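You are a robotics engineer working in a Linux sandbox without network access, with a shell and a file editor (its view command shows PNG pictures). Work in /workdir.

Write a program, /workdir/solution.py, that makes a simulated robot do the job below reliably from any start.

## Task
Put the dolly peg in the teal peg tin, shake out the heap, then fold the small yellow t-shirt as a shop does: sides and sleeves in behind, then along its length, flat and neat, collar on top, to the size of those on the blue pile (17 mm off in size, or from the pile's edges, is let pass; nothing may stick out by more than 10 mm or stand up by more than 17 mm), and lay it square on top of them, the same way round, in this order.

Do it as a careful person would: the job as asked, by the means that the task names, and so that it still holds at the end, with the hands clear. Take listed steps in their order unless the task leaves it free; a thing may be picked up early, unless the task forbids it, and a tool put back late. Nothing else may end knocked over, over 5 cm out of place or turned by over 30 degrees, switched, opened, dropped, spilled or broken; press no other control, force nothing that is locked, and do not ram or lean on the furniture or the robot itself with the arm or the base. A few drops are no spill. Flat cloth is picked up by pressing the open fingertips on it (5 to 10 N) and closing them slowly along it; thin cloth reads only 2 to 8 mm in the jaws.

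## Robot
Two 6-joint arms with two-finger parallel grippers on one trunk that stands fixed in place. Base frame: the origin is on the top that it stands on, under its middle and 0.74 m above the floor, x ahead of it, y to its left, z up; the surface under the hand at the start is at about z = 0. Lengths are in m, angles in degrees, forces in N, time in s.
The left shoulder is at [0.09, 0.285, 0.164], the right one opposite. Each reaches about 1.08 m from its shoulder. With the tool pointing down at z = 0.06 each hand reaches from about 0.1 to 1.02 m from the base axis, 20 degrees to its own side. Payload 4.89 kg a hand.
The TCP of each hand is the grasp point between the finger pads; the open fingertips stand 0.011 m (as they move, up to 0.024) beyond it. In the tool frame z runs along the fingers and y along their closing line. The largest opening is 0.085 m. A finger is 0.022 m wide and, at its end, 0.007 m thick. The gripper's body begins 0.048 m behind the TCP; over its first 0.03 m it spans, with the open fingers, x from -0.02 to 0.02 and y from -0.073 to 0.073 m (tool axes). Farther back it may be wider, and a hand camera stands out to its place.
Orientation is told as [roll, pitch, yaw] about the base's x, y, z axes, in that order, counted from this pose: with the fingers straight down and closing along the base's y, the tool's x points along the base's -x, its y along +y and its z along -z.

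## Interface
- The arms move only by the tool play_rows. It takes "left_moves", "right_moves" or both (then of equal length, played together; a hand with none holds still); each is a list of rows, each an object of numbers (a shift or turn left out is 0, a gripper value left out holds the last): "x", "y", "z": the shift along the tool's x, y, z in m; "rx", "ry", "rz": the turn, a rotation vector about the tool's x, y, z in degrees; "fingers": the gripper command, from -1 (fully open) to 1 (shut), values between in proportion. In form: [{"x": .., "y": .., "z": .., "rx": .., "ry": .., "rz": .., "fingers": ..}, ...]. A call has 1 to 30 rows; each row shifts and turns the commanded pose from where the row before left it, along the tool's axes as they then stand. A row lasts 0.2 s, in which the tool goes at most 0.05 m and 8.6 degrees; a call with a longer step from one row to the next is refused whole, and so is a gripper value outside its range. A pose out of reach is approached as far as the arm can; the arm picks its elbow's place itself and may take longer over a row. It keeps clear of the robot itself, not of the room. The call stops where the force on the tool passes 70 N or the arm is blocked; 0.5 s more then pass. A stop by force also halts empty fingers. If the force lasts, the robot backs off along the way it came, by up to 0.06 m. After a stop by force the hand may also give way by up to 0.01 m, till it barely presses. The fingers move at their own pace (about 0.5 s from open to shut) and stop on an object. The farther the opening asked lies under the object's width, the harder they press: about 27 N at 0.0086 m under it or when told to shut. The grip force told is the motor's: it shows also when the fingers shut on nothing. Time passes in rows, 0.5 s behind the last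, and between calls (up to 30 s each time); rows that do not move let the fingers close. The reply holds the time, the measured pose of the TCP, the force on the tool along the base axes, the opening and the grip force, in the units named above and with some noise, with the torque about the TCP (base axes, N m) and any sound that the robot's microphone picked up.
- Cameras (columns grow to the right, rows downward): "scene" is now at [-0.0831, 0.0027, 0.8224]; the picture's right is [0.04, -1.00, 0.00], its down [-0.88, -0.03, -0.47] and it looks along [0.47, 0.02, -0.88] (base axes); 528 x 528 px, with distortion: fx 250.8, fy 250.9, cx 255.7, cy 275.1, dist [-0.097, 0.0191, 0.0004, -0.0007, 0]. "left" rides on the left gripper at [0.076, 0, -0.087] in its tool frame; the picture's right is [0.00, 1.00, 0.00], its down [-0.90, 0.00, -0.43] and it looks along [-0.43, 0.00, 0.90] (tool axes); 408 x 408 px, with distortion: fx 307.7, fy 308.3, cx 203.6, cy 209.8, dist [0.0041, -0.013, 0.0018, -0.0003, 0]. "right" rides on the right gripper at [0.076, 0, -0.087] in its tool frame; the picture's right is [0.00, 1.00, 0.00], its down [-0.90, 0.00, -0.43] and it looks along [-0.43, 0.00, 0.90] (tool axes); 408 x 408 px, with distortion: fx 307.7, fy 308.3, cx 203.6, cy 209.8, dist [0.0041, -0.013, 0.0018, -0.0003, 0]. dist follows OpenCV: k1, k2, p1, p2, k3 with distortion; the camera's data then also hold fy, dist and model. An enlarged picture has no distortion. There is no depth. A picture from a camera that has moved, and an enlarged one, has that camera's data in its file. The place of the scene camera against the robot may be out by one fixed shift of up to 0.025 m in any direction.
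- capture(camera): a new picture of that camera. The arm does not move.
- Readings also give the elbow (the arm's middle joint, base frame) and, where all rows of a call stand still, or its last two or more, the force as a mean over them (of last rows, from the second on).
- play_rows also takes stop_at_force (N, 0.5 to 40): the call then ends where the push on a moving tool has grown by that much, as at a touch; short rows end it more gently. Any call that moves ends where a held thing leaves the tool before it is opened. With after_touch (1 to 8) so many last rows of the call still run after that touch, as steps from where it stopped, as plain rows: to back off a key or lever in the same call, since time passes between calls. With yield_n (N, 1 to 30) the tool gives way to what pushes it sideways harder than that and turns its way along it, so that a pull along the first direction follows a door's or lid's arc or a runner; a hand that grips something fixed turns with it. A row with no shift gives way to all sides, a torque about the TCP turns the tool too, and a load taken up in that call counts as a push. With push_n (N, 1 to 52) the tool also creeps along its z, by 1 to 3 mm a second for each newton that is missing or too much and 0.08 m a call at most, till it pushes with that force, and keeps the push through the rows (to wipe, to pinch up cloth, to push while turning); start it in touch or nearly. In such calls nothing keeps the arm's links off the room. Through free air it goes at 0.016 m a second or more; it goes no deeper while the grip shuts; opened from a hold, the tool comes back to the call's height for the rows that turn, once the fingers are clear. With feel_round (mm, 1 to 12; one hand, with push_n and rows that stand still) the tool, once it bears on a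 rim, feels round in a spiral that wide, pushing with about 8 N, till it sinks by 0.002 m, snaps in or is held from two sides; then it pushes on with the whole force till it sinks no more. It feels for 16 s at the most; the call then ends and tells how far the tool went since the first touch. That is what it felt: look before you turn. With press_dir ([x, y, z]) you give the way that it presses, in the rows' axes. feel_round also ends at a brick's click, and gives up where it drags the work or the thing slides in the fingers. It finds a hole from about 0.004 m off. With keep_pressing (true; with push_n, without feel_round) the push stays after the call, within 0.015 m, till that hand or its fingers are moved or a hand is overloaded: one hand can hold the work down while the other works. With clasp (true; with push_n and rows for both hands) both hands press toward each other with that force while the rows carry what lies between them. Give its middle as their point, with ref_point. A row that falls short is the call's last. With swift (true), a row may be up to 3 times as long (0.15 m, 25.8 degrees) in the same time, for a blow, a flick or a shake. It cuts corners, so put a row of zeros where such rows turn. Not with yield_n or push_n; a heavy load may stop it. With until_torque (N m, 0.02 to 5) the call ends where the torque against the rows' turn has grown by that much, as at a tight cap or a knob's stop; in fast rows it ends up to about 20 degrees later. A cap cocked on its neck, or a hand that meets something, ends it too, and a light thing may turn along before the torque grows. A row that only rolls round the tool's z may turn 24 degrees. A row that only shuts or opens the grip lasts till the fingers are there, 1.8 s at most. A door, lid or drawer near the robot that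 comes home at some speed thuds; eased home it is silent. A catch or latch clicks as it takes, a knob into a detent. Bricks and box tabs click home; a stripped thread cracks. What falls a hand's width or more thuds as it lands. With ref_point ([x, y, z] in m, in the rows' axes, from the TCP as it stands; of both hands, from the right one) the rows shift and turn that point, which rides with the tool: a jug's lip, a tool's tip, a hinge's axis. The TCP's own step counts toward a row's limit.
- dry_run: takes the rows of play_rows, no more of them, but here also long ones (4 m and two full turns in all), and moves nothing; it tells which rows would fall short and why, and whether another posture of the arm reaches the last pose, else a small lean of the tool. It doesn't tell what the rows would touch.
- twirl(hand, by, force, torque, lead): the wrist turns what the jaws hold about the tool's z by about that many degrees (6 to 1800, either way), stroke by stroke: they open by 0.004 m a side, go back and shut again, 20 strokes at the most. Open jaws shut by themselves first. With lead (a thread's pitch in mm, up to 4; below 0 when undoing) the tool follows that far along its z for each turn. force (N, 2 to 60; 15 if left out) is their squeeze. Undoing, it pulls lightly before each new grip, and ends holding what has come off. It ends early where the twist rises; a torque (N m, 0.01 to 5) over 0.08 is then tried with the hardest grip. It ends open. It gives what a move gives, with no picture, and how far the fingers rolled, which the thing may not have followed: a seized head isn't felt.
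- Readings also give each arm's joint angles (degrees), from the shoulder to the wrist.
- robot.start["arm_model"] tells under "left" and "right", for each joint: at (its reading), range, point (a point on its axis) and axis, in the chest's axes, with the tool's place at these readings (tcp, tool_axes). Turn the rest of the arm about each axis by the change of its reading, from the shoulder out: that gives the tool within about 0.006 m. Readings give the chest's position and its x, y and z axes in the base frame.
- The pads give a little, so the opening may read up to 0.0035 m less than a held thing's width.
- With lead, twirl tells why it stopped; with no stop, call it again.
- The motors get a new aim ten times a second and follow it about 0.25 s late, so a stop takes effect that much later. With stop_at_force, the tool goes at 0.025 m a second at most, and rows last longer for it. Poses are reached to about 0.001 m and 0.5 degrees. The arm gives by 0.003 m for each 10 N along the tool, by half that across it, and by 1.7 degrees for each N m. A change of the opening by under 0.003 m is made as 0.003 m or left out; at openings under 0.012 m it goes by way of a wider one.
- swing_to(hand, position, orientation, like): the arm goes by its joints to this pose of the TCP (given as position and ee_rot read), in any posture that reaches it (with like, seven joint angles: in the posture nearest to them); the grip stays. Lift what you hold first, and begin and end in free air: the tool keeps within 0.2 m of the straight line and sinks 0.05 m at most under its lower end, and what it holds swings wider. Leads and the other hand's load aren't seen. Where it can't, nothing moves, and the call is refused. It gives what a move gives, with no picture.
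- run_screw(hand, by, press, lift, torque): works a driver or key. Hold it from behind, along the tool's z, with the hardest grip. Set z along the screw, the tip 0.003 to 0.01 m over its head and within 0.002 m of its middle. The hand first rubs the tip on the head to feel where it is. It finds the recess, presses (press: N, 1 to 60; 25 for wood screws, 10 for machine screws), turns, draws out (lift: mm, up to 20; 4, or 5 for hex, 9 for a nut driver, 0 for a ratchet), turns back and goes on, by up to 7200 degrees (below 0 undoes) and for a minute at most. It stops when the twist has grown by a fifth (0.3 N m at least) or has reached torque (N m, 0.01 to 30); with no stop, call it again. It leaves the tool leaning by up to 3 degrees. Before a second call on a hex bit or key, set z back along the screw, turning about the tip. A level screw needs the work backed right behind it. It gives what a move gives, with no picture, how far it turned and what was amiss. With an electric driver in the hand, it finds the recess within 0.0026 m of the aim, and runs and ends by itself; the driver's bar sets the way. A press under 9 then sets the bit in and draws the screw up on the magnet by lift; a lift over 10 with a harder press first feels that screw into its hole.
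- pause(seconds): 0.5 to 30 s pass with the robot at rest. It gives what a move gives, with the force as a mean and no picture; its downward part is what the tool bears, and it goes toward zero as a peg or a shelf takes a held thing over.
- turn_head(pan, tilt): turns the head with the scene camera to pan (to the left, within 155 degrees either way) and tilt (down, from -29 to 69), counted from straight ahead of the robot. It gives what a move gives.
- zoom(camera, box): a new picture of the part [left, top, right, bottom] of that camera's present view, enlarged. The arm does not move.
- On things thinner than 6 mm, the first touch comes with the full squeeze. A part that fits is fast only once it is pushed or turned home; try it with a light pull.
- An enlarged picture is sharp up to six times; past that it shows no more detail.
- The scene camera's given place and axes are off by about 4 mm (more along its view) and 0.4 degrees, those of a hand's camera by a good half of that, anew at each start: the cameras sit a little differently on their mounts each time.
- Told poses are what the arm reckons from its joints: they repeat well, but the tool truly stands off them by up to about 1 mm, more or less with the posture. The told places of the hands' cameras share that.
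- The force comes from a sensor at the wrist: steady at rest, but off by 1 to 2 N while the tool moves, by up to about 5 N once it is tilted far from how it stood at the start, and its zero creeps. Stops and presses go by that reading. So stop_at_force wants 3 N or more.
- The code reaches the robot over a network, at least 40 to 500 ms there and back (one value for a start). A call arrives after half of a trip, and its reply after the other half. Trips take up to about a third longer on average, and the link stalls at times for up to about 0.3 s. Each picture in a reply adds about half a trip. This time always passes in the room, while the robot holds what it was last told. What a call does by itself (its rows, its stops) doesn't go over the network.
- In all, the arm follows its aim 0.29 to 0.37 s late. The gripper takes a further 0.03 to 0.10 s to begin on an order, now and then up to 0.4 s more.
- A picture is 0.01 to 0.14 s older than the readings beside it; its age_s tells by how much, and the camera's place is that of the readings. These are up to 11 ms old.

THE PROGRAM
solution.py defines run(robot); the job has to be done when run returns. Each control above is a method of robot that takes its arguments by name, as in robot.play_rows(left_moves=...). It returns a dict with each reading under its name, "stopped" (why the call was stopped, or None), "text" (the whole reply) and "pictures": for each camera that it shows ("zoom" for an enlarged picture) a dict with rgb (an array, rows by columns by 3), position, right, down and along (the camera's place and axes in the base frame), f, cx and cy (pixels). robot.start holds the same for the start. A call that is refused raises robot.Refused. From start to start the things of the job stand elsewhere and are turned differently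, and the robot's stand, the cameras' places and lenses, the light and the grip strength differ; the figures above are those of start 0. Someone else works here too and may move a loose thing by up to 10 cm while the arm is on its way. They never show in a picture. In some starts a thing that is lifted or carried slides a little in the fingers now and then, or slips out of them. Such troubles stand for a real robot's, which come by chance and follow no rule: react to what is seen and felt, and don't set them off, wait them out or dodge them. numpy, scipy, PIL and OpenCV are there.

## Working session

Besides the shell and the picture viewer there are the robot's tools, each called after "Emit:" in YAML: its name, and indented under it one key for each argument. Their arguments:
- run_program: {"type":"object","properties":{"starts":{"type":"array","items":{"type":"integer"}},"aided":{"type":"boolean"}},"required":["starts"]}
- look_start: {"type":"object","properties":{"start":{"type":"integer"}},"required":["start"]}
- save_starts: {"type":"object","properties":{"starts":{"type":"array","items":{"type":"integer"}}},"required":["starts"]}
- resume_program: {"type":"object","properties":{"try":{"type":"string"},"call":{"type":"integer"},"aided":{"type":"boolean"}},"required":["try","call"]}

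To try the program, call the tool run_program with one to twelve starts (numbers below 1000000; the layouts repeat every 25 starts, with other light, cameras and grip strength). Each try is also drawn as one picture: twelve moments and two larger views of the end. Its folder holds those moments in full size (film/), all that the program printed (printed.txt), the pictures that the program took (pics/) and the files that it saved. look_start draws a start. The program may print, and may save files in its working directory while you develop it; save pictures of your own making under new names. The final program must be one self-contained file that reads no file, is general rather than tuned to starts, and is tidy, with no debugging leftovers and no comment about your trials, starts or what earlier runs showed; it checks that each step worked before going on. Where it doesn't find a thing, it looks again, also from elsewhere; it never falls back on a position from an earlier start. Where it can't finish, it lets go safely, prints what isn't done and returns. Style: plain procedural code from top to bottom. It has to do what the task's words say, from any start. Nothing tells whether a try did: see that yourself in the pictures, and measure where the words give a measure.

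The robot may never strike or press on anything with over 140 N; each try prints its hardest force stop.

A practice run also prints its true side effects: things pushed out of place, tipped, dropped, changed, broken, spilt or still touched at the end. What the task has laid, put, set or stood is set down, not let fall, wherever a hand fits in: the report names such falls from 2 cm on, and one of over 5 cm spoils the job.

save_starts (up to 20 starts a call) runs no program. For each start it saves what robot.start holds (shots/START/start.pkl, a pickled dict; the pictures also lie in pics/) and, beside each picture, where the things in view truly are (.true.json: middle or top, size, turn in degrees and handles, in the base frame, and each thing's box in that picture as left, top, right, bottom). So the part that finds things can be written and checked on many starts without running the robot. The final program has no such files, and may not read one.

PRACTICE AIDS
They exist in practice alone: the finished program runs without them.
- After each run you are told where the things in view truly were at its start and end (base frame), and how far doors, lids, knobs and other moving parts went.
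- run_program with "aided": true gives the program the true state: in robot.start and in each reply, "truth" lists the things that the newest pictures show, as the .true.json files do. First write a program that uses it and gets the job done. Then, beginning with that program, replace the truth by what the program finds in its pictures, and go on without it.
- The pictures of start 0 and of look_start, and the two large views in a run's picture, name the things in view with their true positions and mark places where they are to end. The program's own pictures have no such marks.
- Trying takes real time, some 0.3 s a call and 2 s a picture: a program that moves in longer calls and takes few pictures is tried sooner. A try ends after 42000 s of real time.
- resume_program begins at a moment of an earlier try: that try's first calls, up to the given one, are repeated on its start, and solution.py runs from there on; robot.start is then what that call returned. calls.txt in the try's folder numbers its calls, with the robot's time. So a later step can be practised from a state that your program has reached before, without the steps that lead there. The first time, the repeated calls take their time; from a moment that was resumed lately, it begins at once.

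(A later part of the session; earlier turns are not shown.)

View /workdir/tmp/a.png

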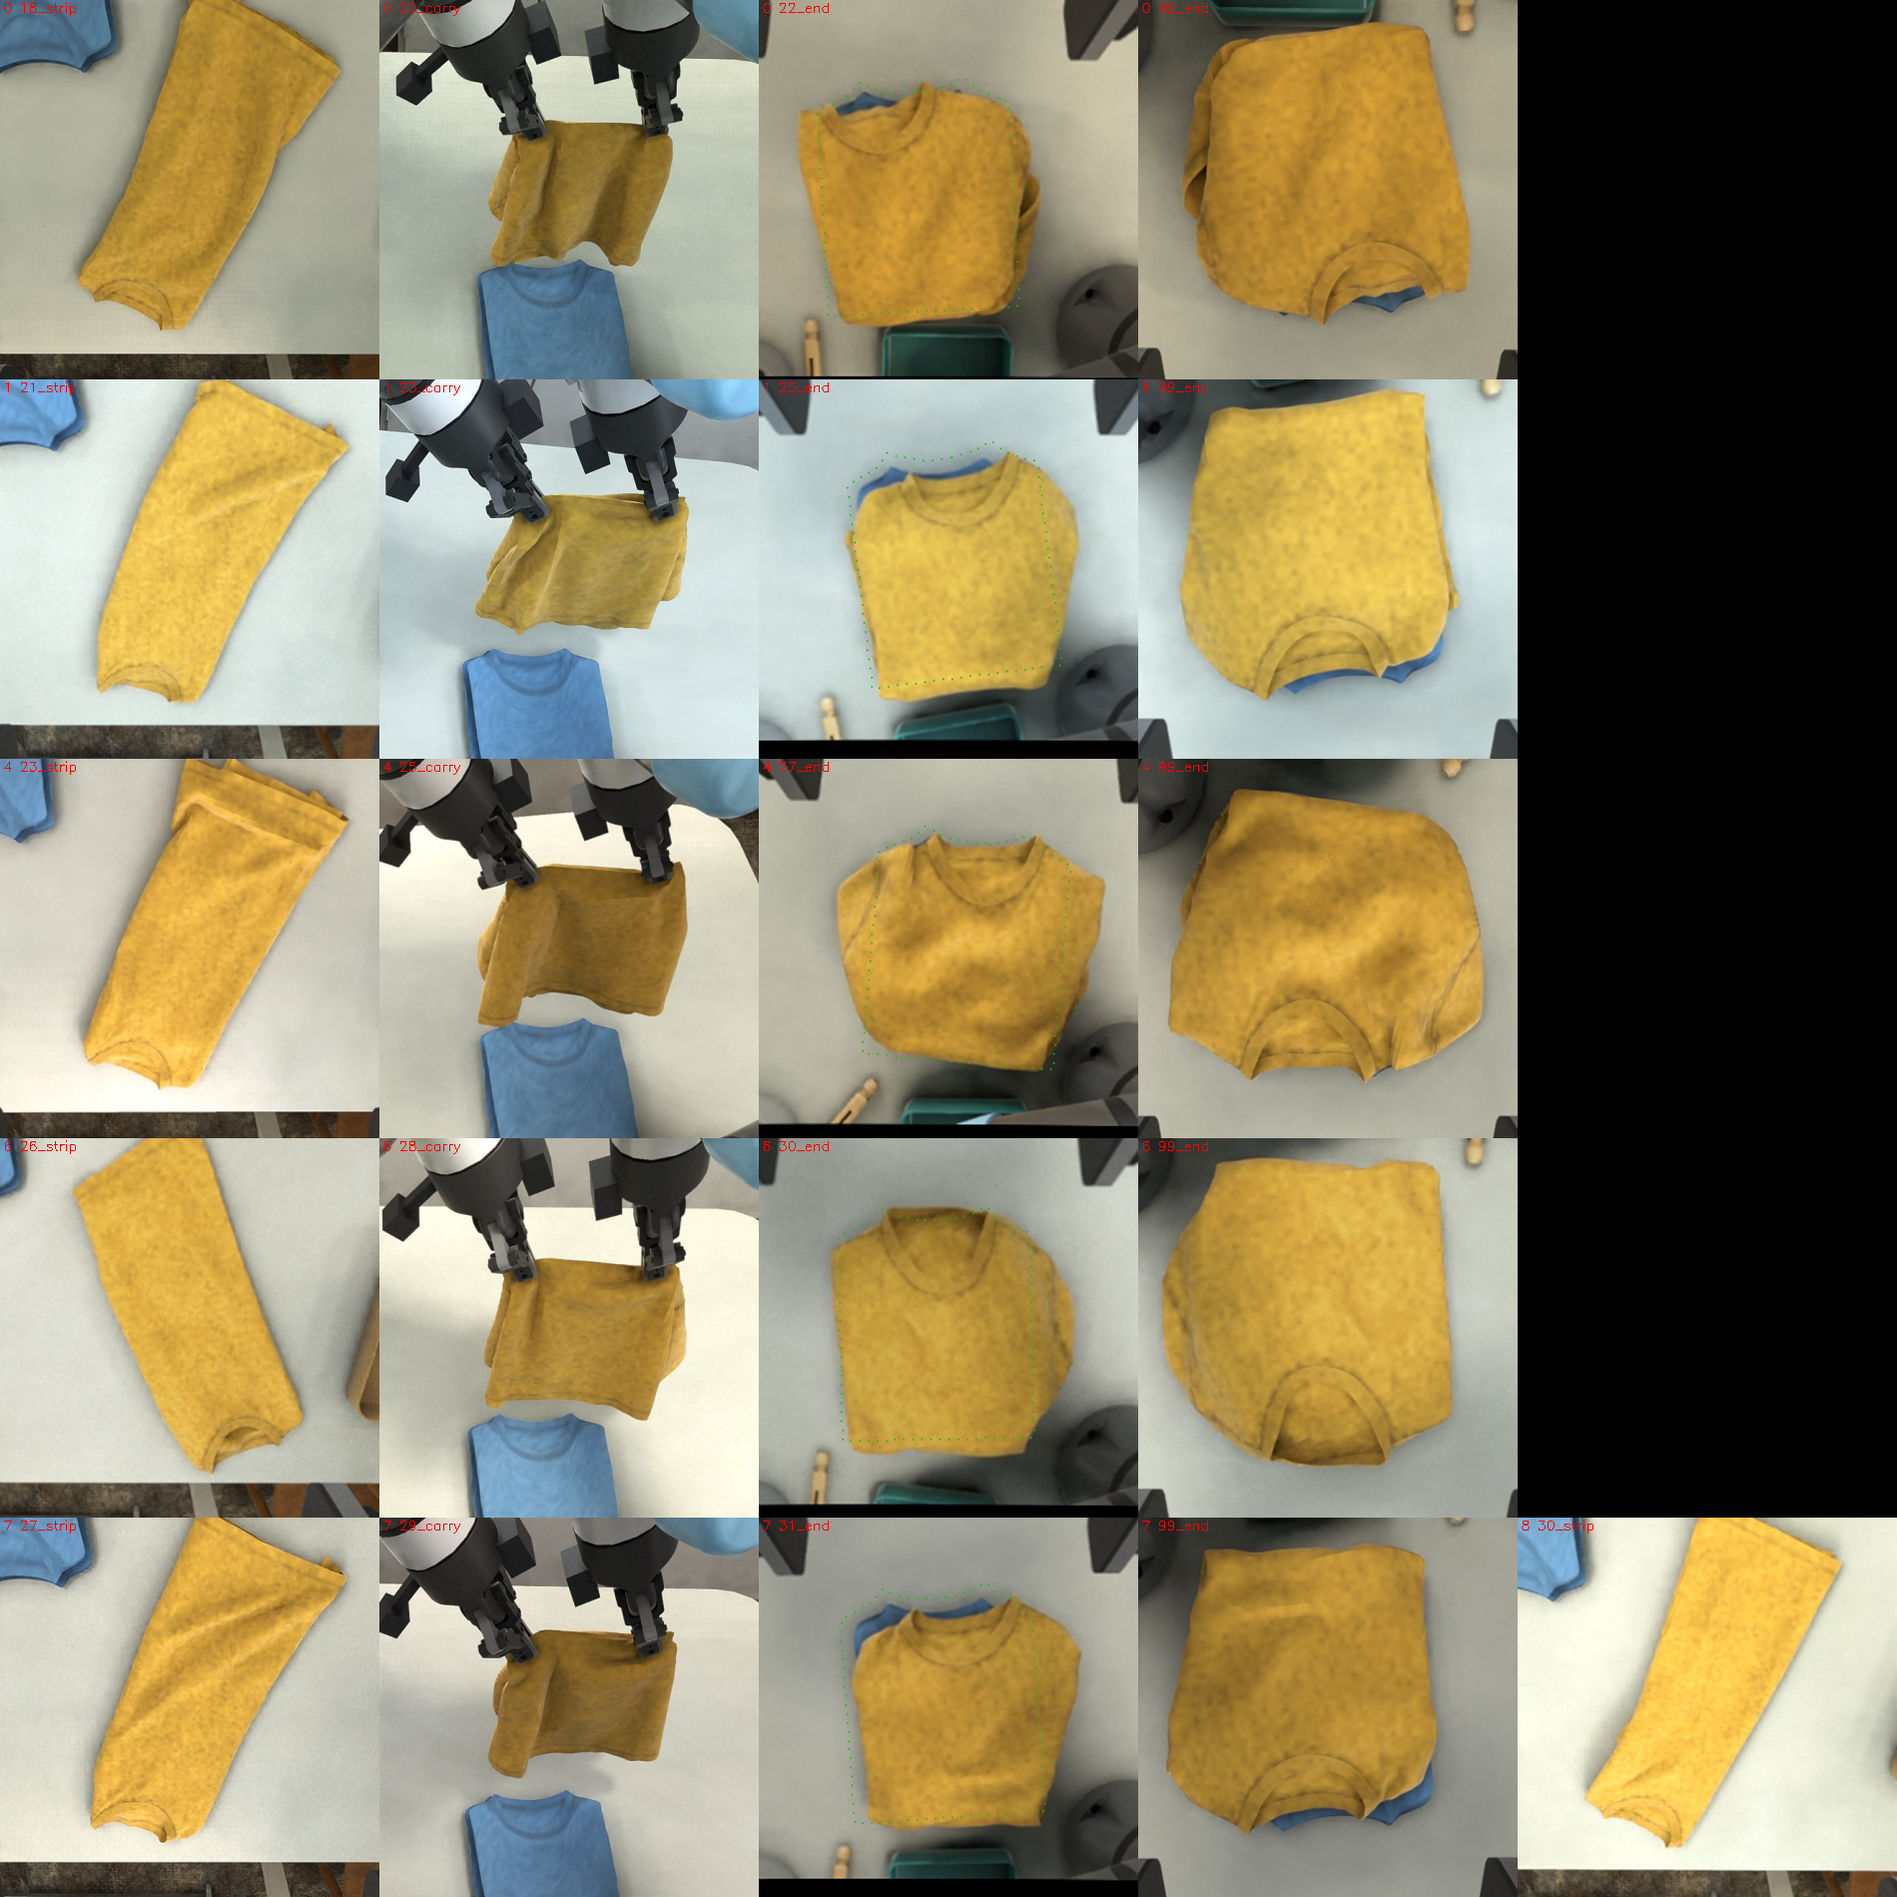

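```bash
cd /workdir && for k in 0 1 4 6 7 8; do echo "== $k"; grep -E "^(==|\{|TROUBLE|FAILED)|^  t=" runs/018_start$k/log.txt | awk '/^==|^\{|TROUBLE|FAILED/{print substr($0,1,110); n=0; next} {n++; if (match($0,/w=0\.00[0-9]+/)) {s=$1; x=$0; while (match(x,/w=[0-9.]+/)) {s=s" "substr(x,RSTART,RLENGTH); x=substr(x,RSTART+RLENGTH)}; printf "%s; ", s}}' | cut -c1-420; echo; done
```

```text
== 0
{'ug': 0.105, 'shake': 0, 'push': 6, 'w': 0.03, 'lean': 0, 'stretch': 0.004, 'wx': 0.036}
t=11.2 w=0.0027; == spread [0.61949998 0.012     ]
t=28.4 w=0.0043; t=34.5 w=0.0043; t=38.2 w=0.0850 w=0.0043; t=42.6 w=0.0402 w=0.0043; t=50.5 w=0.0082; t=53.9 w=0.0027 w=0.0043; t=57.3 w=0.0027 w=0.0043; == open -1
t=77.6 w=0.0031 w=0.0086; t=81.1 w=0.0031 w=0.0027; t=83.1 w=0.0031 w=0.0027; t=87.5 w=0.0031 w=0.0027; == sides 1
t=103.4 w=0.0031 w=0.0035; t=106.9 w=0.0027 w=0.0035; t=108.0 w=0.0027 w=0.0035; t=111.1 w=0.0027 w=0.0035; t=115.0 w=0.0027 w=0.0035; == pile [  0.65931073  -0.10358346 -27.9519361 ]
t=130.2 w=0.0039 w=0.0027; t=132.7 w=0.0039 w=0.0027; t=134.4 w=0.0039 w=0.0027; t=137.8 w=0.0039 w=0.0027; 

== 1
{'ug': 0.125, 'shake': 1, 'push': 6, 'w': 0.03, 'lean': 0, 'stretch': 0.004, 'wx': 0.05}
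t=12.3 w=0.0029; == spread [0.59249997 0.027     ]
t=30.2 w=0.0047; t=36.6 w=0.0044; t=40.6 w=0.0851 w=0.0044; t=44.9 w=0.0405 w=0.0044; t=48.0 w=0.0040; t=51.0 w=0.0040 w=0.0044; t=54.2 w=0.0040 w=0.0044; == spread [ 0.6645 -0.057 ]
t=70.8 w=0.0036; t=77.8 w=0.0032; t=79.5 w=0.0032; t=83.4 w=0.0851 w=0.0032; t=87.7 w=0.0405 w=0.0032; t=91.5 w=0.0036; t=94.2 w=0.0036 w=0.0032; t=97.4 w=0.0036 w=0.0032; == open -1
t=115.8 w=0.0044 w=0.0032; t=119.8 w=0.0044 w=0.0032; t=122.1 w=0.0044 w=0.0032; t=124.7 w=0.0044 w=0.0032; t=129.9 w=0.0044 w=0.0032; TROUBLE a pose was out of reach
== sides -1
t=150.2 w=0.0036 w=0.0061; t=154.9 w=0.0032 w=0.0032; t=156.2 w=0.0032 w=0.0032; t=159.1 w=0.0032 w=0.0032; t=162.8 w=0.0032 w=0.0032; == pile [  0.67718321  -0.07634201 -20.36417038]
t=187.5 w=0.0044 w=0.0061; t=190.3 w=0.0040 w=0.0051; t=192.5 w=0.0040 w=0.0051; t=196.6 w=0.0040 w=0.0051; 

== 4
{'ug': 0.125, 'shake': 0, 'push': 6, 'w': 0.04, 'lean': 22, 'stretch': 0.004, 'wx': 0.036}
t=11.6 w=0.0029; == spread [0.59850001 0.0075    ]
t=28.4 w=0.0044; t=34.5 w=0.0040; t=38.3 w=0.0852 w=0.0040; t=42.1 w=0.0400 w=0.0040; t=50.6 w=0.0040; t=53.1 w=0.0040 w=0.0040; t=56.4 w=0.0040 w=0.0040; == open -1
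t=71.7 w=0.0036 w=0.0032; t=75.2 w=0.0032 w=0.0032; t=77.1 w=0.0032 w=0.0032; t=81.5 w=0.0032 w=0.0032; == open 1
t=95.2 w=0.0036 w=0.0036; t=98.1 w=0.0032 w=0.0032; t=100.2 w=0.0032 w=0.0032; t=104.8 w=0.0032 w=0.0032; == sides -1
t=119.7 w=0.0036 w=0.0036; t=124.0 w=0.0036 w=0.0032; t=125.3 w=0.0036 w=0.0032; t=127.5 w=0.0036 w=0.0032; t=130.6 w=0.0036 w=0.0032; == pile [  0.66147069  -0.08220783 -23.7308553 ]
t=145.9 w=0.0029 w=0.0032; t=148.2 w=0.0029 w=0.0032; t=150.1 w=0.0029 w=0.0032; t=153.5 w=0.0029 w=0.0032; 

== 6
{'ug': 0.105, 'shake': 0, 'push': 9, 'w': 0.03, 'lean': 22, 'stretch': 0.009, 'wx': 0.036}
t=11.5 w=0.0033; == spread [ 0.58350003 -0.009     ]
t=29.3 w=0.0041; t=35.4 w=0.0041; t=39.0 w=0.0847 w=0.0041; t=42.5 w=0.0400 w=0.0041; t=50.1 w=0.0030; t=53.4 w=0.0030 w=0.0041; t=56.2 w=0.0030 w=0.0041; == spread [ 0.58350003 -0.069     ]
t=71.0 w=0.0037; t=77.7 w=0.0037; t=78.5 w=0.0037; t=82.4 w=0.0851 w=0.0037; t=85.8 w=0.0403 w=0.0037; t=89.2 w=0.0041; t=92.8 w=0.0037 w=0.0037; t=96.3 w=0.0037 w=0.0037; == open 1
t=116.5 w=0.0037 w=0.0081; t=121.2 w=0.0037 w=0.0048; t=122.9 w=0.0037 w=0.0048; t=127.4 w=0.0037 w=0.0048; == open 1
t=146.3 w=0.0044 w=0.0037; t=149.2 w=0.0033 w=0.0037; t=150.6 w=0.0033 w=0.0037; t=155.0 w=0.0030 w=0.0037; == sides -1
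t=168.5 w=0.0037 w=0.0022; t=172.4 w=0.0033 w=0.0019; t=174.7 w=0.0033 w=0.0019; t=177.7 w=0.0033 w=0.0019; t=180.7 w=0.0033 w=0.0019; == pile [ 0.67350903  0.18858293 26.23032708]
t=196.0 w=0.0041 w=0.0041; t=198.4 w=0.0037 w=0.0041; t=200.1 w=0.0037 w=0.0041; t=203.4 w=0.0037 w=0.0041; 

== 7
{'ug': 0.125, 'shake': 1, 'push': 9, 'w': 0.03, 'lean': 22, 'stretch': 0.009, 'wx': 0.05}
t=11.8 w=0.0027; == spread [ 0.66149998 -0.0075    ]
t=30.2 w=0.0035; t=36.5 w=0.0035; t=40.4 w=0.0850 w=0.0035; t=45.1 w=0.0406 w=0.0035; t=53.2 w=0.0027; t=56.6 w=0.0027 w=0.0035; t=59.6 w=0.0027 w=0.0035; == open -1
t=82.2 w=0.0027 w=0.0062; t=86.5 w=0.0027 w=0.0035; t=88.7 w=0.0027 w=0.0035; t=91.2 w=0.0027 w=0.0035; t=96.2 w=0.0027 w=0.0035; == spread [ 0.67199999 -0.13349999]
t=111.5 w=0.0035; t=118.4 w=0.0031; t=120.3 w=0.0031; t=124.2 w=0.0850 w=0.0031; t=128.3 w=0.0406 w=0.0031; t=132.0 w=0.0035; t=135.8 w=0.0035 w=0.0031; t=138.7 w=0.0035 w=0.0031; == open -1
t=161.3 w=0.0031 w=0.0066; t=165.4 w=0.0031 w=0.0027; t=167.7 w=0.0031 w=0.0031; t=170.2 w=0.0031 w=0.0031; t=175.2 w=0.0031 w=0.0027; == sides -1
t=191.4 w=0.0027 w=0.0027; t=196.0 w=0.0023 w=0.0027; t=197.3 w=0.0023 w=0.0027; t=200.0 w=0.0023 w=0.0027; t=203.4 w=0.0023 w=0.0027; == pile [  0.67899655  -0.08426692 -21.3790046 ]
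t=225.8 w=0.0066 w=0.0082; t=228.4 w=0.0062 w=0.0066; t=230.3 w=0.0062 w=0.0066; t=234.2 w=0.0062 w=0.0066; 

== 8
{'ug': 0.145, 'shake': 0, 'push': 6, 'w': 0.03, 'lean': 40, 'stretch': 0.009, 'wx': 0.036}
t=11.6 w=0.0033; == spread [0.5535 0.015 ]
t=29.2 w=0.0040; t=35.3 w=0.0040; t=39.0 w=0.0851 w=0.0040; t=42.6 w=0.0405 w=0.0040; t=46.1 w=0.0035; t=49.5 w=0.0035 w=0.0040; t=52.5 w=0.0035 w=0.0040; == spread [ 0.56550002 -0.0555    ]
t=67.7 w=0.0040; t=74.5 w=0.0035; t=75.6 w=0.0035; t=79.3 w=0.0851 w=0.0035; t=82.9 w=0.0405 w=0.0035; t=86.6 w=0.0040; t=90.2 w=0.0040 w=0.0035; t=93.7 w=0.0040 w=0.0035; == open 1
t=114.9 w=0.0033 w=0.0077; t=119.3 w=0.0033 w=0.0033; t=121.7 w=0.0033 w=0.0033; t=126.4 w=0.0033 w=0.0033; == spread [0.67199999 0.1485    ]
t=141.7 w=0.0035; t=148.5 w=0.0035; t=152.2 w=0.0851 w=0.0035; t=156.6 w=0.0405 w=0.0035; t=160.1 w=0.0048; t=163.3 w=0.0044 w=0.0035; t=166.4 w=0.0044 w=0.0035; == open -1
t=192.1 w=0.0084 w=0.0040; t=195.8 w=0.0044 w=0.0035; t=198.1 w=0.0044 w=0.0035; t=202.7 w=0.0044 w=0.0035; == sides 1
t=217.1 w=0.0033 w=0.0040; t=221.4 w=0.0029 w=0.0040; t=222.6 w=0.0029 w=0.0040; t=225.1 w=0.0029 w=0.0040; t=228.2 w=0.0029 w=0.0035; 
```

```bash
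cd /workdir && ls runs/018_start6 runs/018_start0 | tr '\n' ' '; python3 vm.py 018 '^s.*(hang|turn|down)|z.*open' 0.8 4 6; cat old/p4_014.py | sed -n '/def end_grips/,$p'
```

```text
runs/018_start0: calls.txt d03_fit.pkl d07_fit.pkl d12_fit.pkl d19_strip.pkl d23_end.pkl film film.png log.txt pics printed.txt s08_hang.png s09_down.png s14_hang.png s15_turn.png s16_down.png s20_carry.png s21_down.png solution.py v01_pile.png v02_fit.png v04_trail.png v05_fit.png v10_fit.png v17_strip.png v22_end.png z06_neck.png z11_neck.png z13_open.png z18_strip.png z99_end.png  runs/018_start6: calls.txt d03_fit.pkl d06_fit.pkl d10_fit.pkl d15_fit.pkl d20_fit.pkl d27_strip.pkl d31_end.pkl film film.png log.txt pics printed.txt s11_hang.png s12_down.png s16_hang.png s17_down.png s22_hang.png s23_turn.png s24_down.png s28_carry.png s29_down.png solution.py v01_pile.png v02_fit.png v04_trail.png v05_fit.png v07_trail.png v08_fit.png v13_fit.png v18_fit.png v25_strip.png v30_end.png z09_neck.png z14_neck.png z19_neck.png z21_open.png z26_strip.png z99_end.png (1280, 1920, 3)
def end_grips(robot, pose, u, v, width, still, tilt=0.0):
    """Grips side by side at an end of the folded strip, with the wrists leaning apart as far as they must."""
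    across, down = frame_of(pose)
    for leans in ((12, 12), (15, 25), (25, 30)):
        grips = {}
        for hand, lean in zip(HANDS, leans):
            s = stance(on_table(pose, (SIDE[hand] * u, v)), 0.011 * np.sin(np.radians(lean)),
                       bearing(-SIDE[hand] * across), width, -SIDE[hand] * lean * across + tilt * still)
            grips[hand] = s, still
        if abs(wrist_roll('left', grips['left'][0])) > 168:
            grips['left'][0][3] += 180
        if in_reach(robot, {hand: over(hand, grips[hand][0]) for hand in HANDS}):
            return grips
    raise Trouble('the hands cannot get at the end of the folded shirt')


def fold_hem_up(robot, pose, hem):
    across, down = frame_of(pose)
    inset = VAR['hem_w'] + 0.004
    grips = end_grips(robot, pose, 0.07, hem - inset, VAR['hem_w'], -down)
    pinch(robot, grips, thickness=0.005)
    end = 2 * FOLDED_LENGTH - (hem - inset) + 0.006
    ways = {hand: turn_over(grips[hand][0], stance(on_table(pose, (SIDE[hand] * 0.07, end)), 0.02, 0, 0), -down, 30) for hand in HANDS}
    move(robot, {hand: way[:6] for hand, way in ways.items()}, step=0.04)
    snap(robot, 'hem')
    move(robot, {hand: way[6:] for hand, way in ways.items()}, step=0.03)


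def lay_on_pile(robot, pose, pile):
    """Lifts the folded shirt by its open end and lays it on the pile, which turns its front up."""
    u, v = 0.073, VAR['top_v']
    grips = end_grips(robot, pose, u, v, v - 0.01, frame_of(pose)[1], 6)
    pinch(robot, grips, thickness=0.008)
    hang = FOLDED_LENGTH - v
    across, down = frame_of(pile)

    def pair(centre, z, line, pitch, splay):
        along = heading(line)
        return {hand: stance(centre + SIDE[hand] * u * along, z, line + grips[hand][0][3] - first, 0,
                             pitch * heading(line + 90) - splay[hand] * along) for hand in HANDS}

    first, last = bearing(frame_of(pose)[0]), bearing(-across)
    splay = {hand: -grips[hand][0][4:6] @ heading(first) for hand in HANDS}
    middle = on_table(pose, (0, v))
    high = PILE_TOP + hang + 0.03
    route = [pair(on_table(pose, (0, v + 0.03)), 0.09, first, 0, splay), pair(on_table(pose, (0, v + 0.14)), high, first, 0, splay)]
    route += [pair(np.array([0.42, -0.06]), high, (first + last) / 2, 10, splay), pair(on_table(pile, (0, 0)), high, last, 30, {'left': 14, 'right': 0})]
    move(robot, {hand: [s[hand] for s in route] for hand in HANDS})
    check_hold(*HANDS)
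    snap(robot, 'carry')
    need = np.clip((-0.225 - on_table(pile, (u, FOLDED_LENGTH))[1]) / WRIST, 0, 0.5)
    inward = {'left': max(14, np.degrees(need) + 4), 'right': np.degrees(need)}
    route = [pair(on_table(pile, (0, FOLDED_LENGTH - 0.015)), high - 0.012, last, 45, inward),
             pair(on_table(pile, (0, FOLDED_LENGTH - 0.02)), high - 0.035, last, 45, inward)]
    move(robot, {hand: [s[hand] for s in route] for hand in HANDS}, step=0.03)
    snap(robot, 'touch')
    route = [pair(on_table(pile, (0, v + 0.015)), PILE_TOP + 0.035, last, 40, {'left': 12, 'right': 0}),
             pair(on_table(pile, (0, v)), PILE_TOP + 0.016, last, 40, {'left': 12, 'right': 0})]
    move(robot, {hand: [s[hand] for s in route] for hand in HANDS}, step=0.03)
    snap(robot, 'laid')
    move(robot, {hand: [varied(route[-1][hand], width=0.03), varied(route[-1][hand], route[-1][hand][:2] - 0.05 * down, width=0.03),
                        varied(route[-1][hand], route[-1][hand][:2] - 0.07 * down, PILE_TOP + 0.08, width=0.03)] for hand in HANDS}, step=0.03)
```

View /workdir/tmp/a.png

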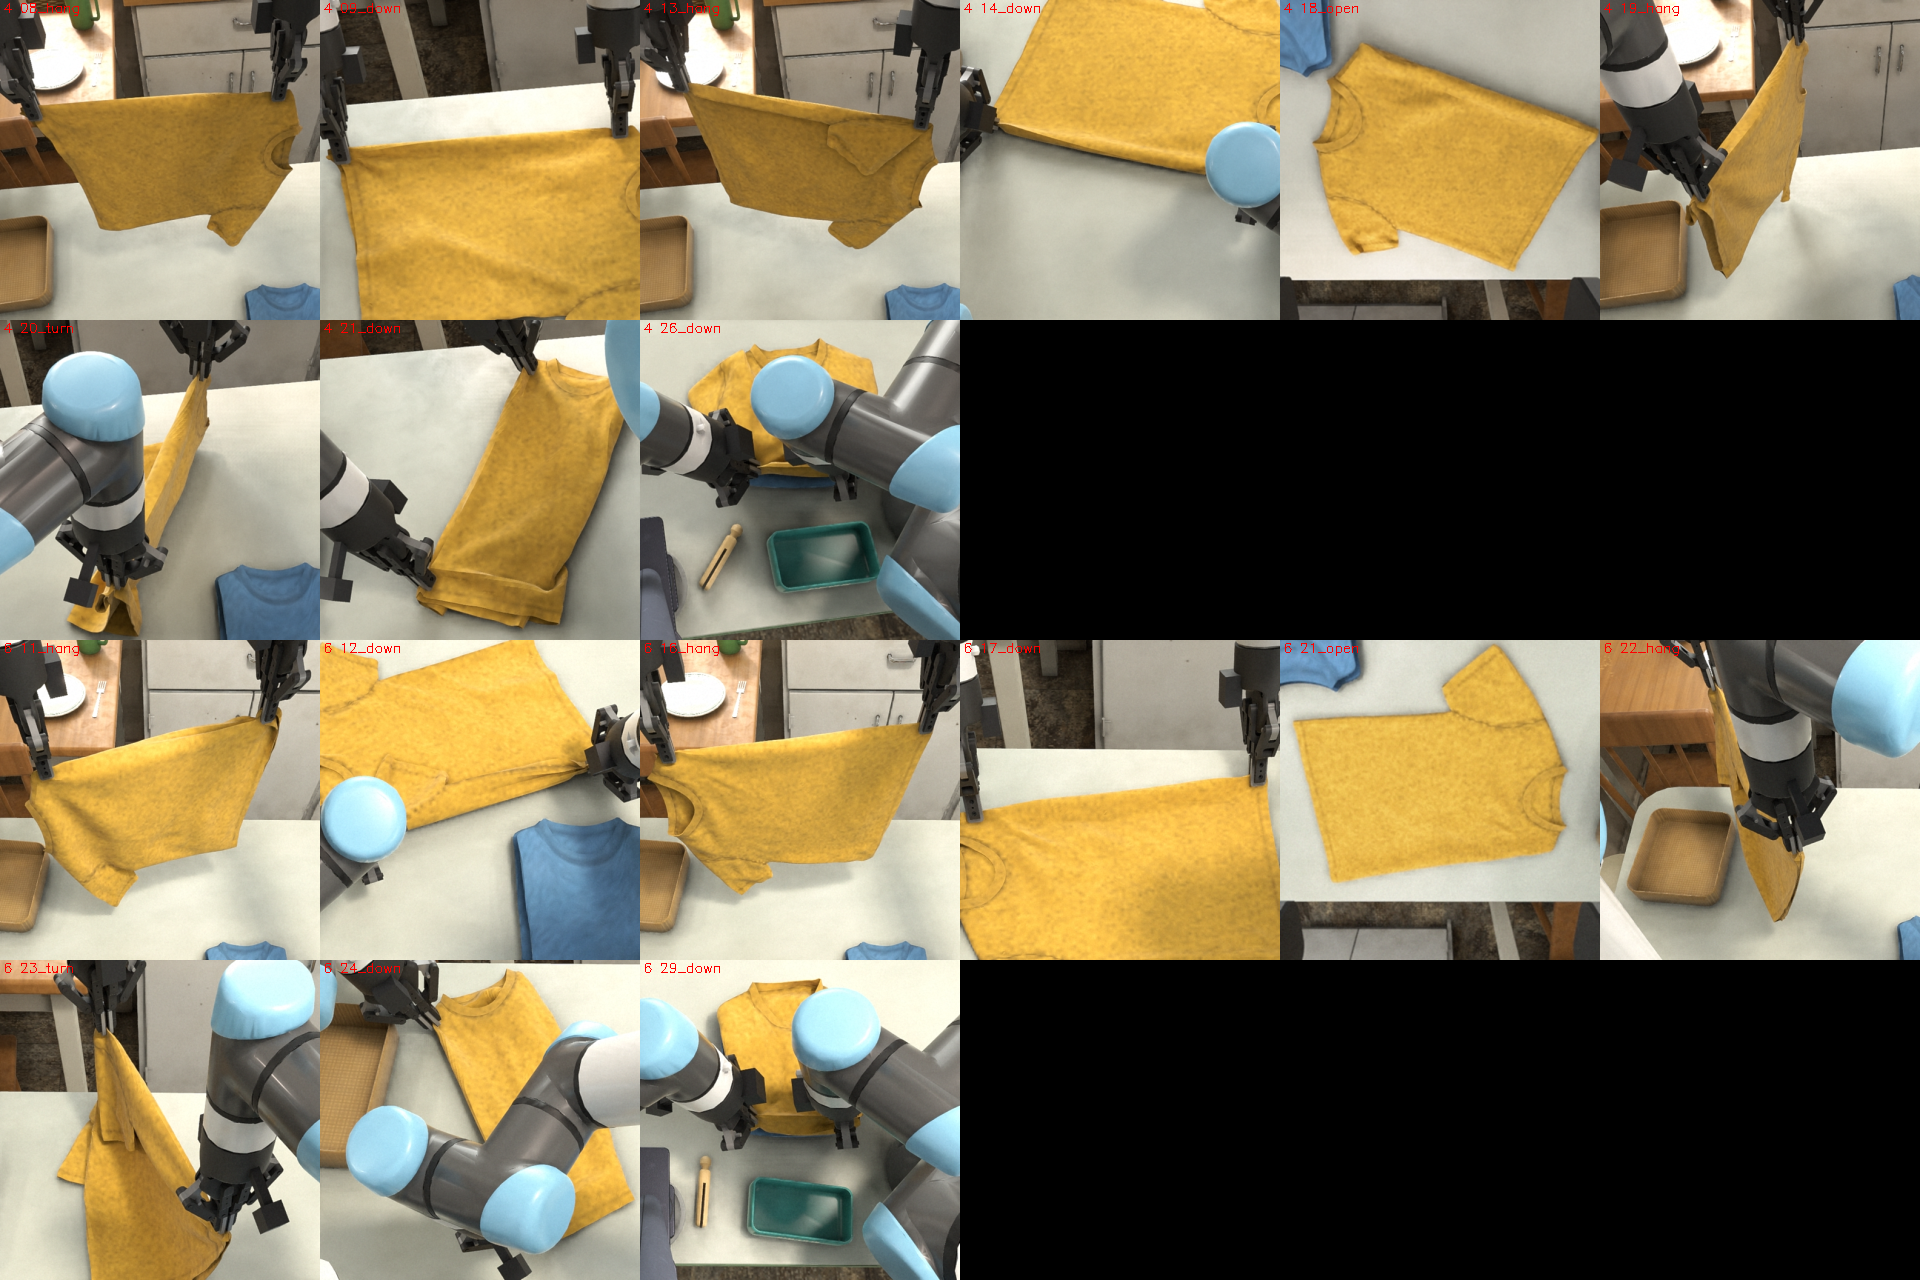

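```bash
cd /workdir && python3 vm.py 018 '^v.*(fit|trail)' 0.53 0 1 2 3 4 5 6 7 8 9 10 11; for k in 0 1 2 3 4 5 6 7 8 9 10 11; do echo "== $k"; grep -E "^FIT|lies_open" runs/018_start$k/log.txt | sed -E "s/.*'lies_open': ([0-9.]+).*/open \1/" | tr '\n' ' ' | sed -E "s/open [0-9.]+ (open [0-9.]+ FIT)/\1/g; s/open/\nopen/g; s/'//g" | grep FIT | cut -c1-170; done
```

```text
(2968, 1952, 3)
== 0
open 0.29 FIT [  0.529  -0.258 240.717] score 0.26 area 0.0431 up False 1 {neck: 0.45, hem: 0.0, shoulder: 0.97, sleeve: 0.48, flank: 0.14} 
open 0.58 FIT [ 5.970e-01 -2.380e-01  3.149e+02] score 0.51 area 0.0843 up True -1 {neck: 0.77, hem: 0.01, shoulder: 0.7, sleeve: 0.63, flank: 0.93} 
open 0.84 FIT [ 5.59000e-01 -1.64000e-01  2.75804e+02] score 0.61 area 0.1269 up True 1 {neck: 0.74, hem: 0.87, shoulder: 0.99, sleeve: 0.7, flank: 0.78} 
== 1
open 0.28 FIT [ 4.4800e-01 -1.8300e-01  2.1548e+02] score 0.28 area 0.0402 up False 1 {neck: 0.74, hem: 0.0, shoulder: 0.96, sleeve: 0.08, flank: 0.0} 
open 0.57 FIT [ 5.88000e-01 -2.39000e-01  3.13702e+02] score 0.43 area 0.0827 up True -1 {neck: 0.83, hem: 0.01, shoulder: 0.89, sleeve: 0.45, flank: 0.78} 
open 0.57 FIT [ 5.98000e-01 -2.69000e-01  3.14476e+02] score 0.45 area 0.0829 up False -1 {neck: 0.65, hem: 0.08, shoulder: 0.98, sleeve: 0.77, flank: 0.98} 
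open 0.79 FIT [ 4.19000e-01 -1.72000e-01  2.57802e+02] score 0.57 area 0.1180 up True -1 {neck: 0.81, hem: 0.63, shoulder: 0.91, sleeve: 0.92, flank: 0.61} 
== 2
open 0.3 FIT [4.05000e-01 5.00000e-03 1.72343e+02] score 0.26 area 0.0430 up False -1 {neck: 0.39, hem: 0.0, shoulder: 0.5, sleeve: 0.72, flank: 0.03} 
open 0.68 FIT [ 6.33000e-01 -2.13000e-01  3.23152e+02] score 0.54 area 0.1003 up True 1 {neck: 0.67, hem: 0.0, shoulder: 0.95, sleeve: 0.84, flank: 0.0} 
open 0.41 FIT [ 4.71000e-01 -2.83000e-01  2.96457e+02] score 0.30 area 0.0592 up False -1 {neck: 0.42, hem: 0.0, shoulder: 0.98, sleeve: 0.68, flank: 0.18} 
open 0.72 FIT [ 0.572  0.14  79.9  ] score 0.40 area 0.1073 up True 1 {neck: 0.79, hem: 0.3, shoulder: 0.97, sleeve: 0.01, flank: 0.83} 
== 3
open 0.3 FIT [  0.501  -0.265 221.393] score 0.24 area 0.0431 up True 1 {neck: 0.27, hem: 0.0, shoulder: 0.65, sleeve: 0.78, flank: 0.0} 
open 0.57 FIT [ 6.09000e-01 -2.34000e-01  3.18113e+02] score 0.53 area 0.0843 up False -1 {neck: 0.88, hem: 0.01, shoulder: 0.9, sleeve: 0.49, flank: 0.86} 
open 0.69 FIT [ 3.570e-01 -1.550e-01  2.486e+02] score 0.48 area 0.1042 up True -1 {neck: 0.78, hem: 0.06, shoulder: 0.93, sleeve: 0.93, flank: 0.22} 
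open 0.6 FIT [ 6.23000e-01 -2.30000e-01  3.19439e+02] score 0.46 area 0.0868 up False -1 {neck: 0.93, hem: 0.01, shoulder: 0.74, sleeve: 0.35, flank: 0.75} 
open 0.69 FIT [ 3.61000e-01 -1.41000e-01  2.47194e+02] score 0.51 area 0.1020 up True -1 {neck: 0.89, hem: 0.18, shoulder: 0.96, sleeve: 0.93, flank: 0.04} 
open 0.62 FIT [ 6.27000e-01 -1.94000e-01  3.23336e+02] score 0.57 area 0.0914 up False 1 {neck: 0.88, hem: 0.0, shoulder: 0.98, sleeve: 0.77, flank: 0.0} 
== 4
open 0.28 FIT [ 4.42000e-01 -1.87000e-01  2.09992e+02] score 0.27 area 0.0386 up False 1 {neck: 0.78, hem: 0.0, shoulder: 0.87, sleeve: 0.02, flank: 0.0} 
open 0.63 FIT [ 6.17000e-01 -2.53000e-01  3.14863e+02] score 0.52 area 0.0915 up True -1 {neck: 0.93, hem: 0.13, shoulder: 0.85, sleeve: 0.44, flank: 0.82} 
open 0.83 FIT [ 5.11000e-01 -2.06000e-01  2.73505e+02] score 0.60 area 0.1250 up True 1 {neck: 0.76, hem: 0.83, shoulder: 0.98, sleeve: 0.78, flank: 0.48} 
open 0.87 FIT [ 3.94000e-01 -1.83000e-01  2.47109e+02] score 0.70 area 0.1280 up True -1 {neck: 0.93, hem: 0.94, shoulder: 0.95, sleeve: 0.92, flank: 0.92} 
== 5
open 0.28 FIT [ 5.39000e-01 -2.66000e-01  3.18459e+02] score 0.26 area 0.0406 up False -1 {neck: 0.29, hem: 0.0, shoulder: 0.87, sleeve: 0.73, flank: 0.05} 
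open 0.28 FIT [ 4.72000e-01 -2.15000e-01  3.16052e+02] score 0.24 area 0.0411 up True -1 {neck: 0.15, hem: 0.0, shoulder: 0.96, sleeve: 0.81, flank: 0.04} 
open 0.48 FIT [  0.506  -0.287 279.156] score 0.31 area 0.0715 up True -1 {neck: 0.75, hem: 0.0, shoulder: 0.96, sleeve: 0.15, flank: 0.0} 
open 0.57 FIT [6.2800e-01 5.0000e-03 3.1806e+01] score 0.36 area 0.0847 up False -1 {neck: 0.63, hem: 0.0, shoulder: 0.98, sleeve: 0.52, flank: 0.0} 
== 6
open 0.24 FIT [ 0.619 -0.013 10.603] score 0.27 area 0.0351 up True 1 {neck: 0.38, hem: 0.0, shoulder: 0.88, sleeve: 0.7, flank: 0.01} 
open 0.43 FIT [ 3.49000e-01 -1.16000e-01  1.87194e+02] score 0.36 area 0.0610 up True 1 {neck: 0.63, hem: 0.0, shoulder: 0.86, sleeve: 0.56, flank: 0.01} 
open 0.67 FIT [6.3900e-01 3.4000e-02 3.7985e+01] score 0.54 area 0.0992 up False 1 {neck: 0.74, hem: 0.05, shoulder: 0.67, sleeve: 0.4, flank: 0.71} 
open 0.78 FIT [  0.365   0.182 114.285] score 0.55 area 0.1158 up True 1 {neck: 0.74, hem: 0.82, shoulder: 0.94, sleeve: 0.83, flank: 0.48} 
open 0.83 FIT [ 0.507  0.219 93.072] score 0.63 area 0.1254 up True -1 {neck: 0.81, hem: 0.91, shoulder: 0.93, sleeve: 0.95, flank: 0.95} 
== 7
open 0.29 FIT [ 4.67000e-01 -1.96000e-01  2.09748e+02] score 0.23 area 0.0433 up True 1 {neck: 0.8, hem: 0.0, shoulder: 0.54, sleeve: 0.0, flank: 0.0} 
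open 0.57 FIT [ 6.18000e-01 -2.40000e-01  3.20682e+02] score 0.53 area 0.0824 up False -1 {neck: 0.91, hem: 0.0, shoulder: 0.94, sleeve: 0.62, flank: 0.77} 
open 0.8 FIT [ 4.02000e-01 -1.60000e-01  2.48305e+02] score 0.63 area 0.1187 up True -1 {neck: 0.94, hem: 0.32, shoulder: 0.97, sleeve: 0.97, flank: 0.23} 
open 0.65 FIT [ 6.33000e-01 -2.37000e-01  3.18087e+02] score 0.56 area 0.0954 up False -1 {neck: 0.92, hem: 0.21, shoulder: 0.83, sleeve: 0.43, flank: 0.95} 
open 0.81 FIT [ 3.77000e-01 -1.55000e-01  2.46419e+02] score 0.62 area 0.1218 up True -1 {neck: 0.91, hem: 0.79, shoulder: 0.97, sleeve: 0.79, flank: 0.61} 
== 8
open 0.23 FIT [ 5.20000e-01 -2.64000e-01  3.10096e+02] score 0.27 area 0.0333 up True -1 {neck: 0.34, hem: 0.0, shoulder: 0.85, sleeve: 0.6, flank: 0.08} 
open 0.38 FIT [ 5.5000e-01 -3.0000e-03  1.2623e+01] score 0.30 area 0.0543 up False 1 {neck: 0.74, hem: 0.0, shoulder: 0.73, sleeve: 0.1, flank: 0.0} 
open 0.63 FIT [6.1400e-01 2.7000e-02 4.1004e+01] score 0.56 area 0.0923 up False 1 {neck: 0.74, hem: 0.0, shoulder: 0.97, sleeve: 0.82, flank: 0.63} 
open 0.82 FIT [  0.403   0.203 106.396] score 0.55 area 0.1221 up True 1 {neck: 0.58, hem: 0.55, shoulder: 0.76, sleeve: 0.93, flank: 0.3} 
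open 0.63 FIT [ 6.22000e-01 -2.36000e-01  3.22337e+02] score 0.60 area 0.0925 up True -1 {neck: 0.94, hem: 0.0, shoulder: 0.97, sleeve: 0.74, flank: 0.79} 
open 0.87 FIT [ 4.68000e-01 -2.12000e-01  2.59245e+02] score 0.67 area 0.1296 up True 1 {neck: 0.84, hem: 0.85, shoulder: 0.97, sleeve: 0.73, flank: 0.51} 
open 0.46 FIT [ 6.5400e-01 -9.2000e-02  3.3605e+02] score 0.27 area 0.0655 up False 1 {neck: 0.85, hem: 0.53, shoulder: 0.28, sleeve: 0.0, flank: 0.0} 
== 9
open 0.3 FIT [ 4.05000e-01 -1.00000e-01  1.93269e+02] score 0.27 area 0.0415 up True -1 {neck: 0.79, hem: 0.0, shoulder: 0.94, sleeve: 0.03, flank: 0.0} 
open 0.61 FIT [ 6.17000e-01 -2.31000e-01  3.20496e+02] score 0.50 area 0.0749 up True -1 {neck: 0.86, hem: 0.0, shoulder: 0.95, sleeve: 0.79, flank: 0.49} 
open 0.8 FIT [ 5.30000e-01 -2.01000e-01  2.81211e+02] score 0.42 area 0.1144 up True -1 {neck: 0.72, hem: 0.69, shoulder: 0.42, sleeve: 0.0, flank: 0.68} 
open 0.62 FIT [ 6.3600e-01 -1.6000e-02  2.8077e+01] score 0.32 area 0.0906 up True 1 {neck: 0.26, hem: 0.0, shoulder: 0.89, sleeve: 0.76, flank: 0.1} 
open 0.37 FIT [ 3.90000e-01 -1.41000e-01  2.01385e+02] score 0.29 area 0.0539 up True 1 {neck: 0.67, hem: 0.0, shoulder: 0.24, sleeve: 0.65, flank: 0.07} 
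== 10
open 0.26 FIT [ 6.39000e-01 -1.53000e-01  3.30072e+02] score 0.25 area 0.0378 up True 1 {neck: 0.72, hem: 0.0, shoulder: 0.8, sleeve: 0.0, flank: 0.0} 
open 0.56 FIT [ 6.02000e-01 -2.45000e-01  3.16923e+02] score 0.53 area 0.0793 up False -1 {neck: 0.88, hem: 0.01, shoulder: 0.92, sleeve: 0.55, flank: 0.9} 
open 0.75 FIT [ 3.72000e-01 -1.74000e-01  2.45695e+02] score 0.55 area 0.1087 up True -1 {neck: 0.93, hem: 0.12, shoulder: 0.96, sleeve: 0.93, flank: 0.03} 
open 0.59 FIT [ 6.15000e-01 -2.48000e-01  3.23389e+02] score 0.58 area 0.0852 up False -1 {neck: 0.93, hem: 0.0, shoulder: 0.98, sleeve: 0.84, flank: 0.6} 
open 0.75 FIT [ 3.71000e-01 -1.76000e-01  2.42915e+02] score 0.54 area 0.1087 up True -1 {neck: 0.91, hem: 0.08, shoulder: 0.96, sleeve: 0.97, flank: 0.09} 
open 0.6 FIT [ 6.02000e-01 -2.39000e-01  3.17395e+02] score 0.53 area 0.0859 up False -1 {neck: 0.94, hem: 0.02, shoulder: 0.95, sleeve: 0.63, flank: 0.9} 
open 0.77 FIT [ 3.74000e-01 -1.80000e-01  2.47426e+02] score 0.54 area 0.1127 up True -1 {neck: 0.89, hem: 0.39, shoulder: 0.96, sleeve: 0.91, flank: 0.05} 
== 11
open 0.25 FIT [ 0.623 -0.013 10.576] score 0.26 area 0.0374 up True 1 {neck: 0.37, hem: 0.0, shoulder: 0.95, sleeve: 0.61, flank: 0.01} 
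open 0.66 FIT [ 6.51000e-01 -2.20000e-01  3.27819e+02] score 0.36 area 0.0971 up False -1 {neck: 0.32, hem: 0.0, shoulder: 0.88, sleeve: 0.83, flank: 0.4} 
open 0.6 FIT [6.3700e-01 2.0000e-02 4.3514e+01] score 0.46 area 0.0878 up True -1 {neck: 0.72, hem: 0.0, shoulder: 0.94, sleeve: 0.79, flank: 0.0} 
open 0.47 FIT [ 5.04000e-01 -2.92000e-01  3.00738e+02] score 0.35 area 0.0690 up True -1 {neck: 0.75, hem: 0.06, shoulder: 0.78, sleeve: 0.52, flank: 0.24} 
```

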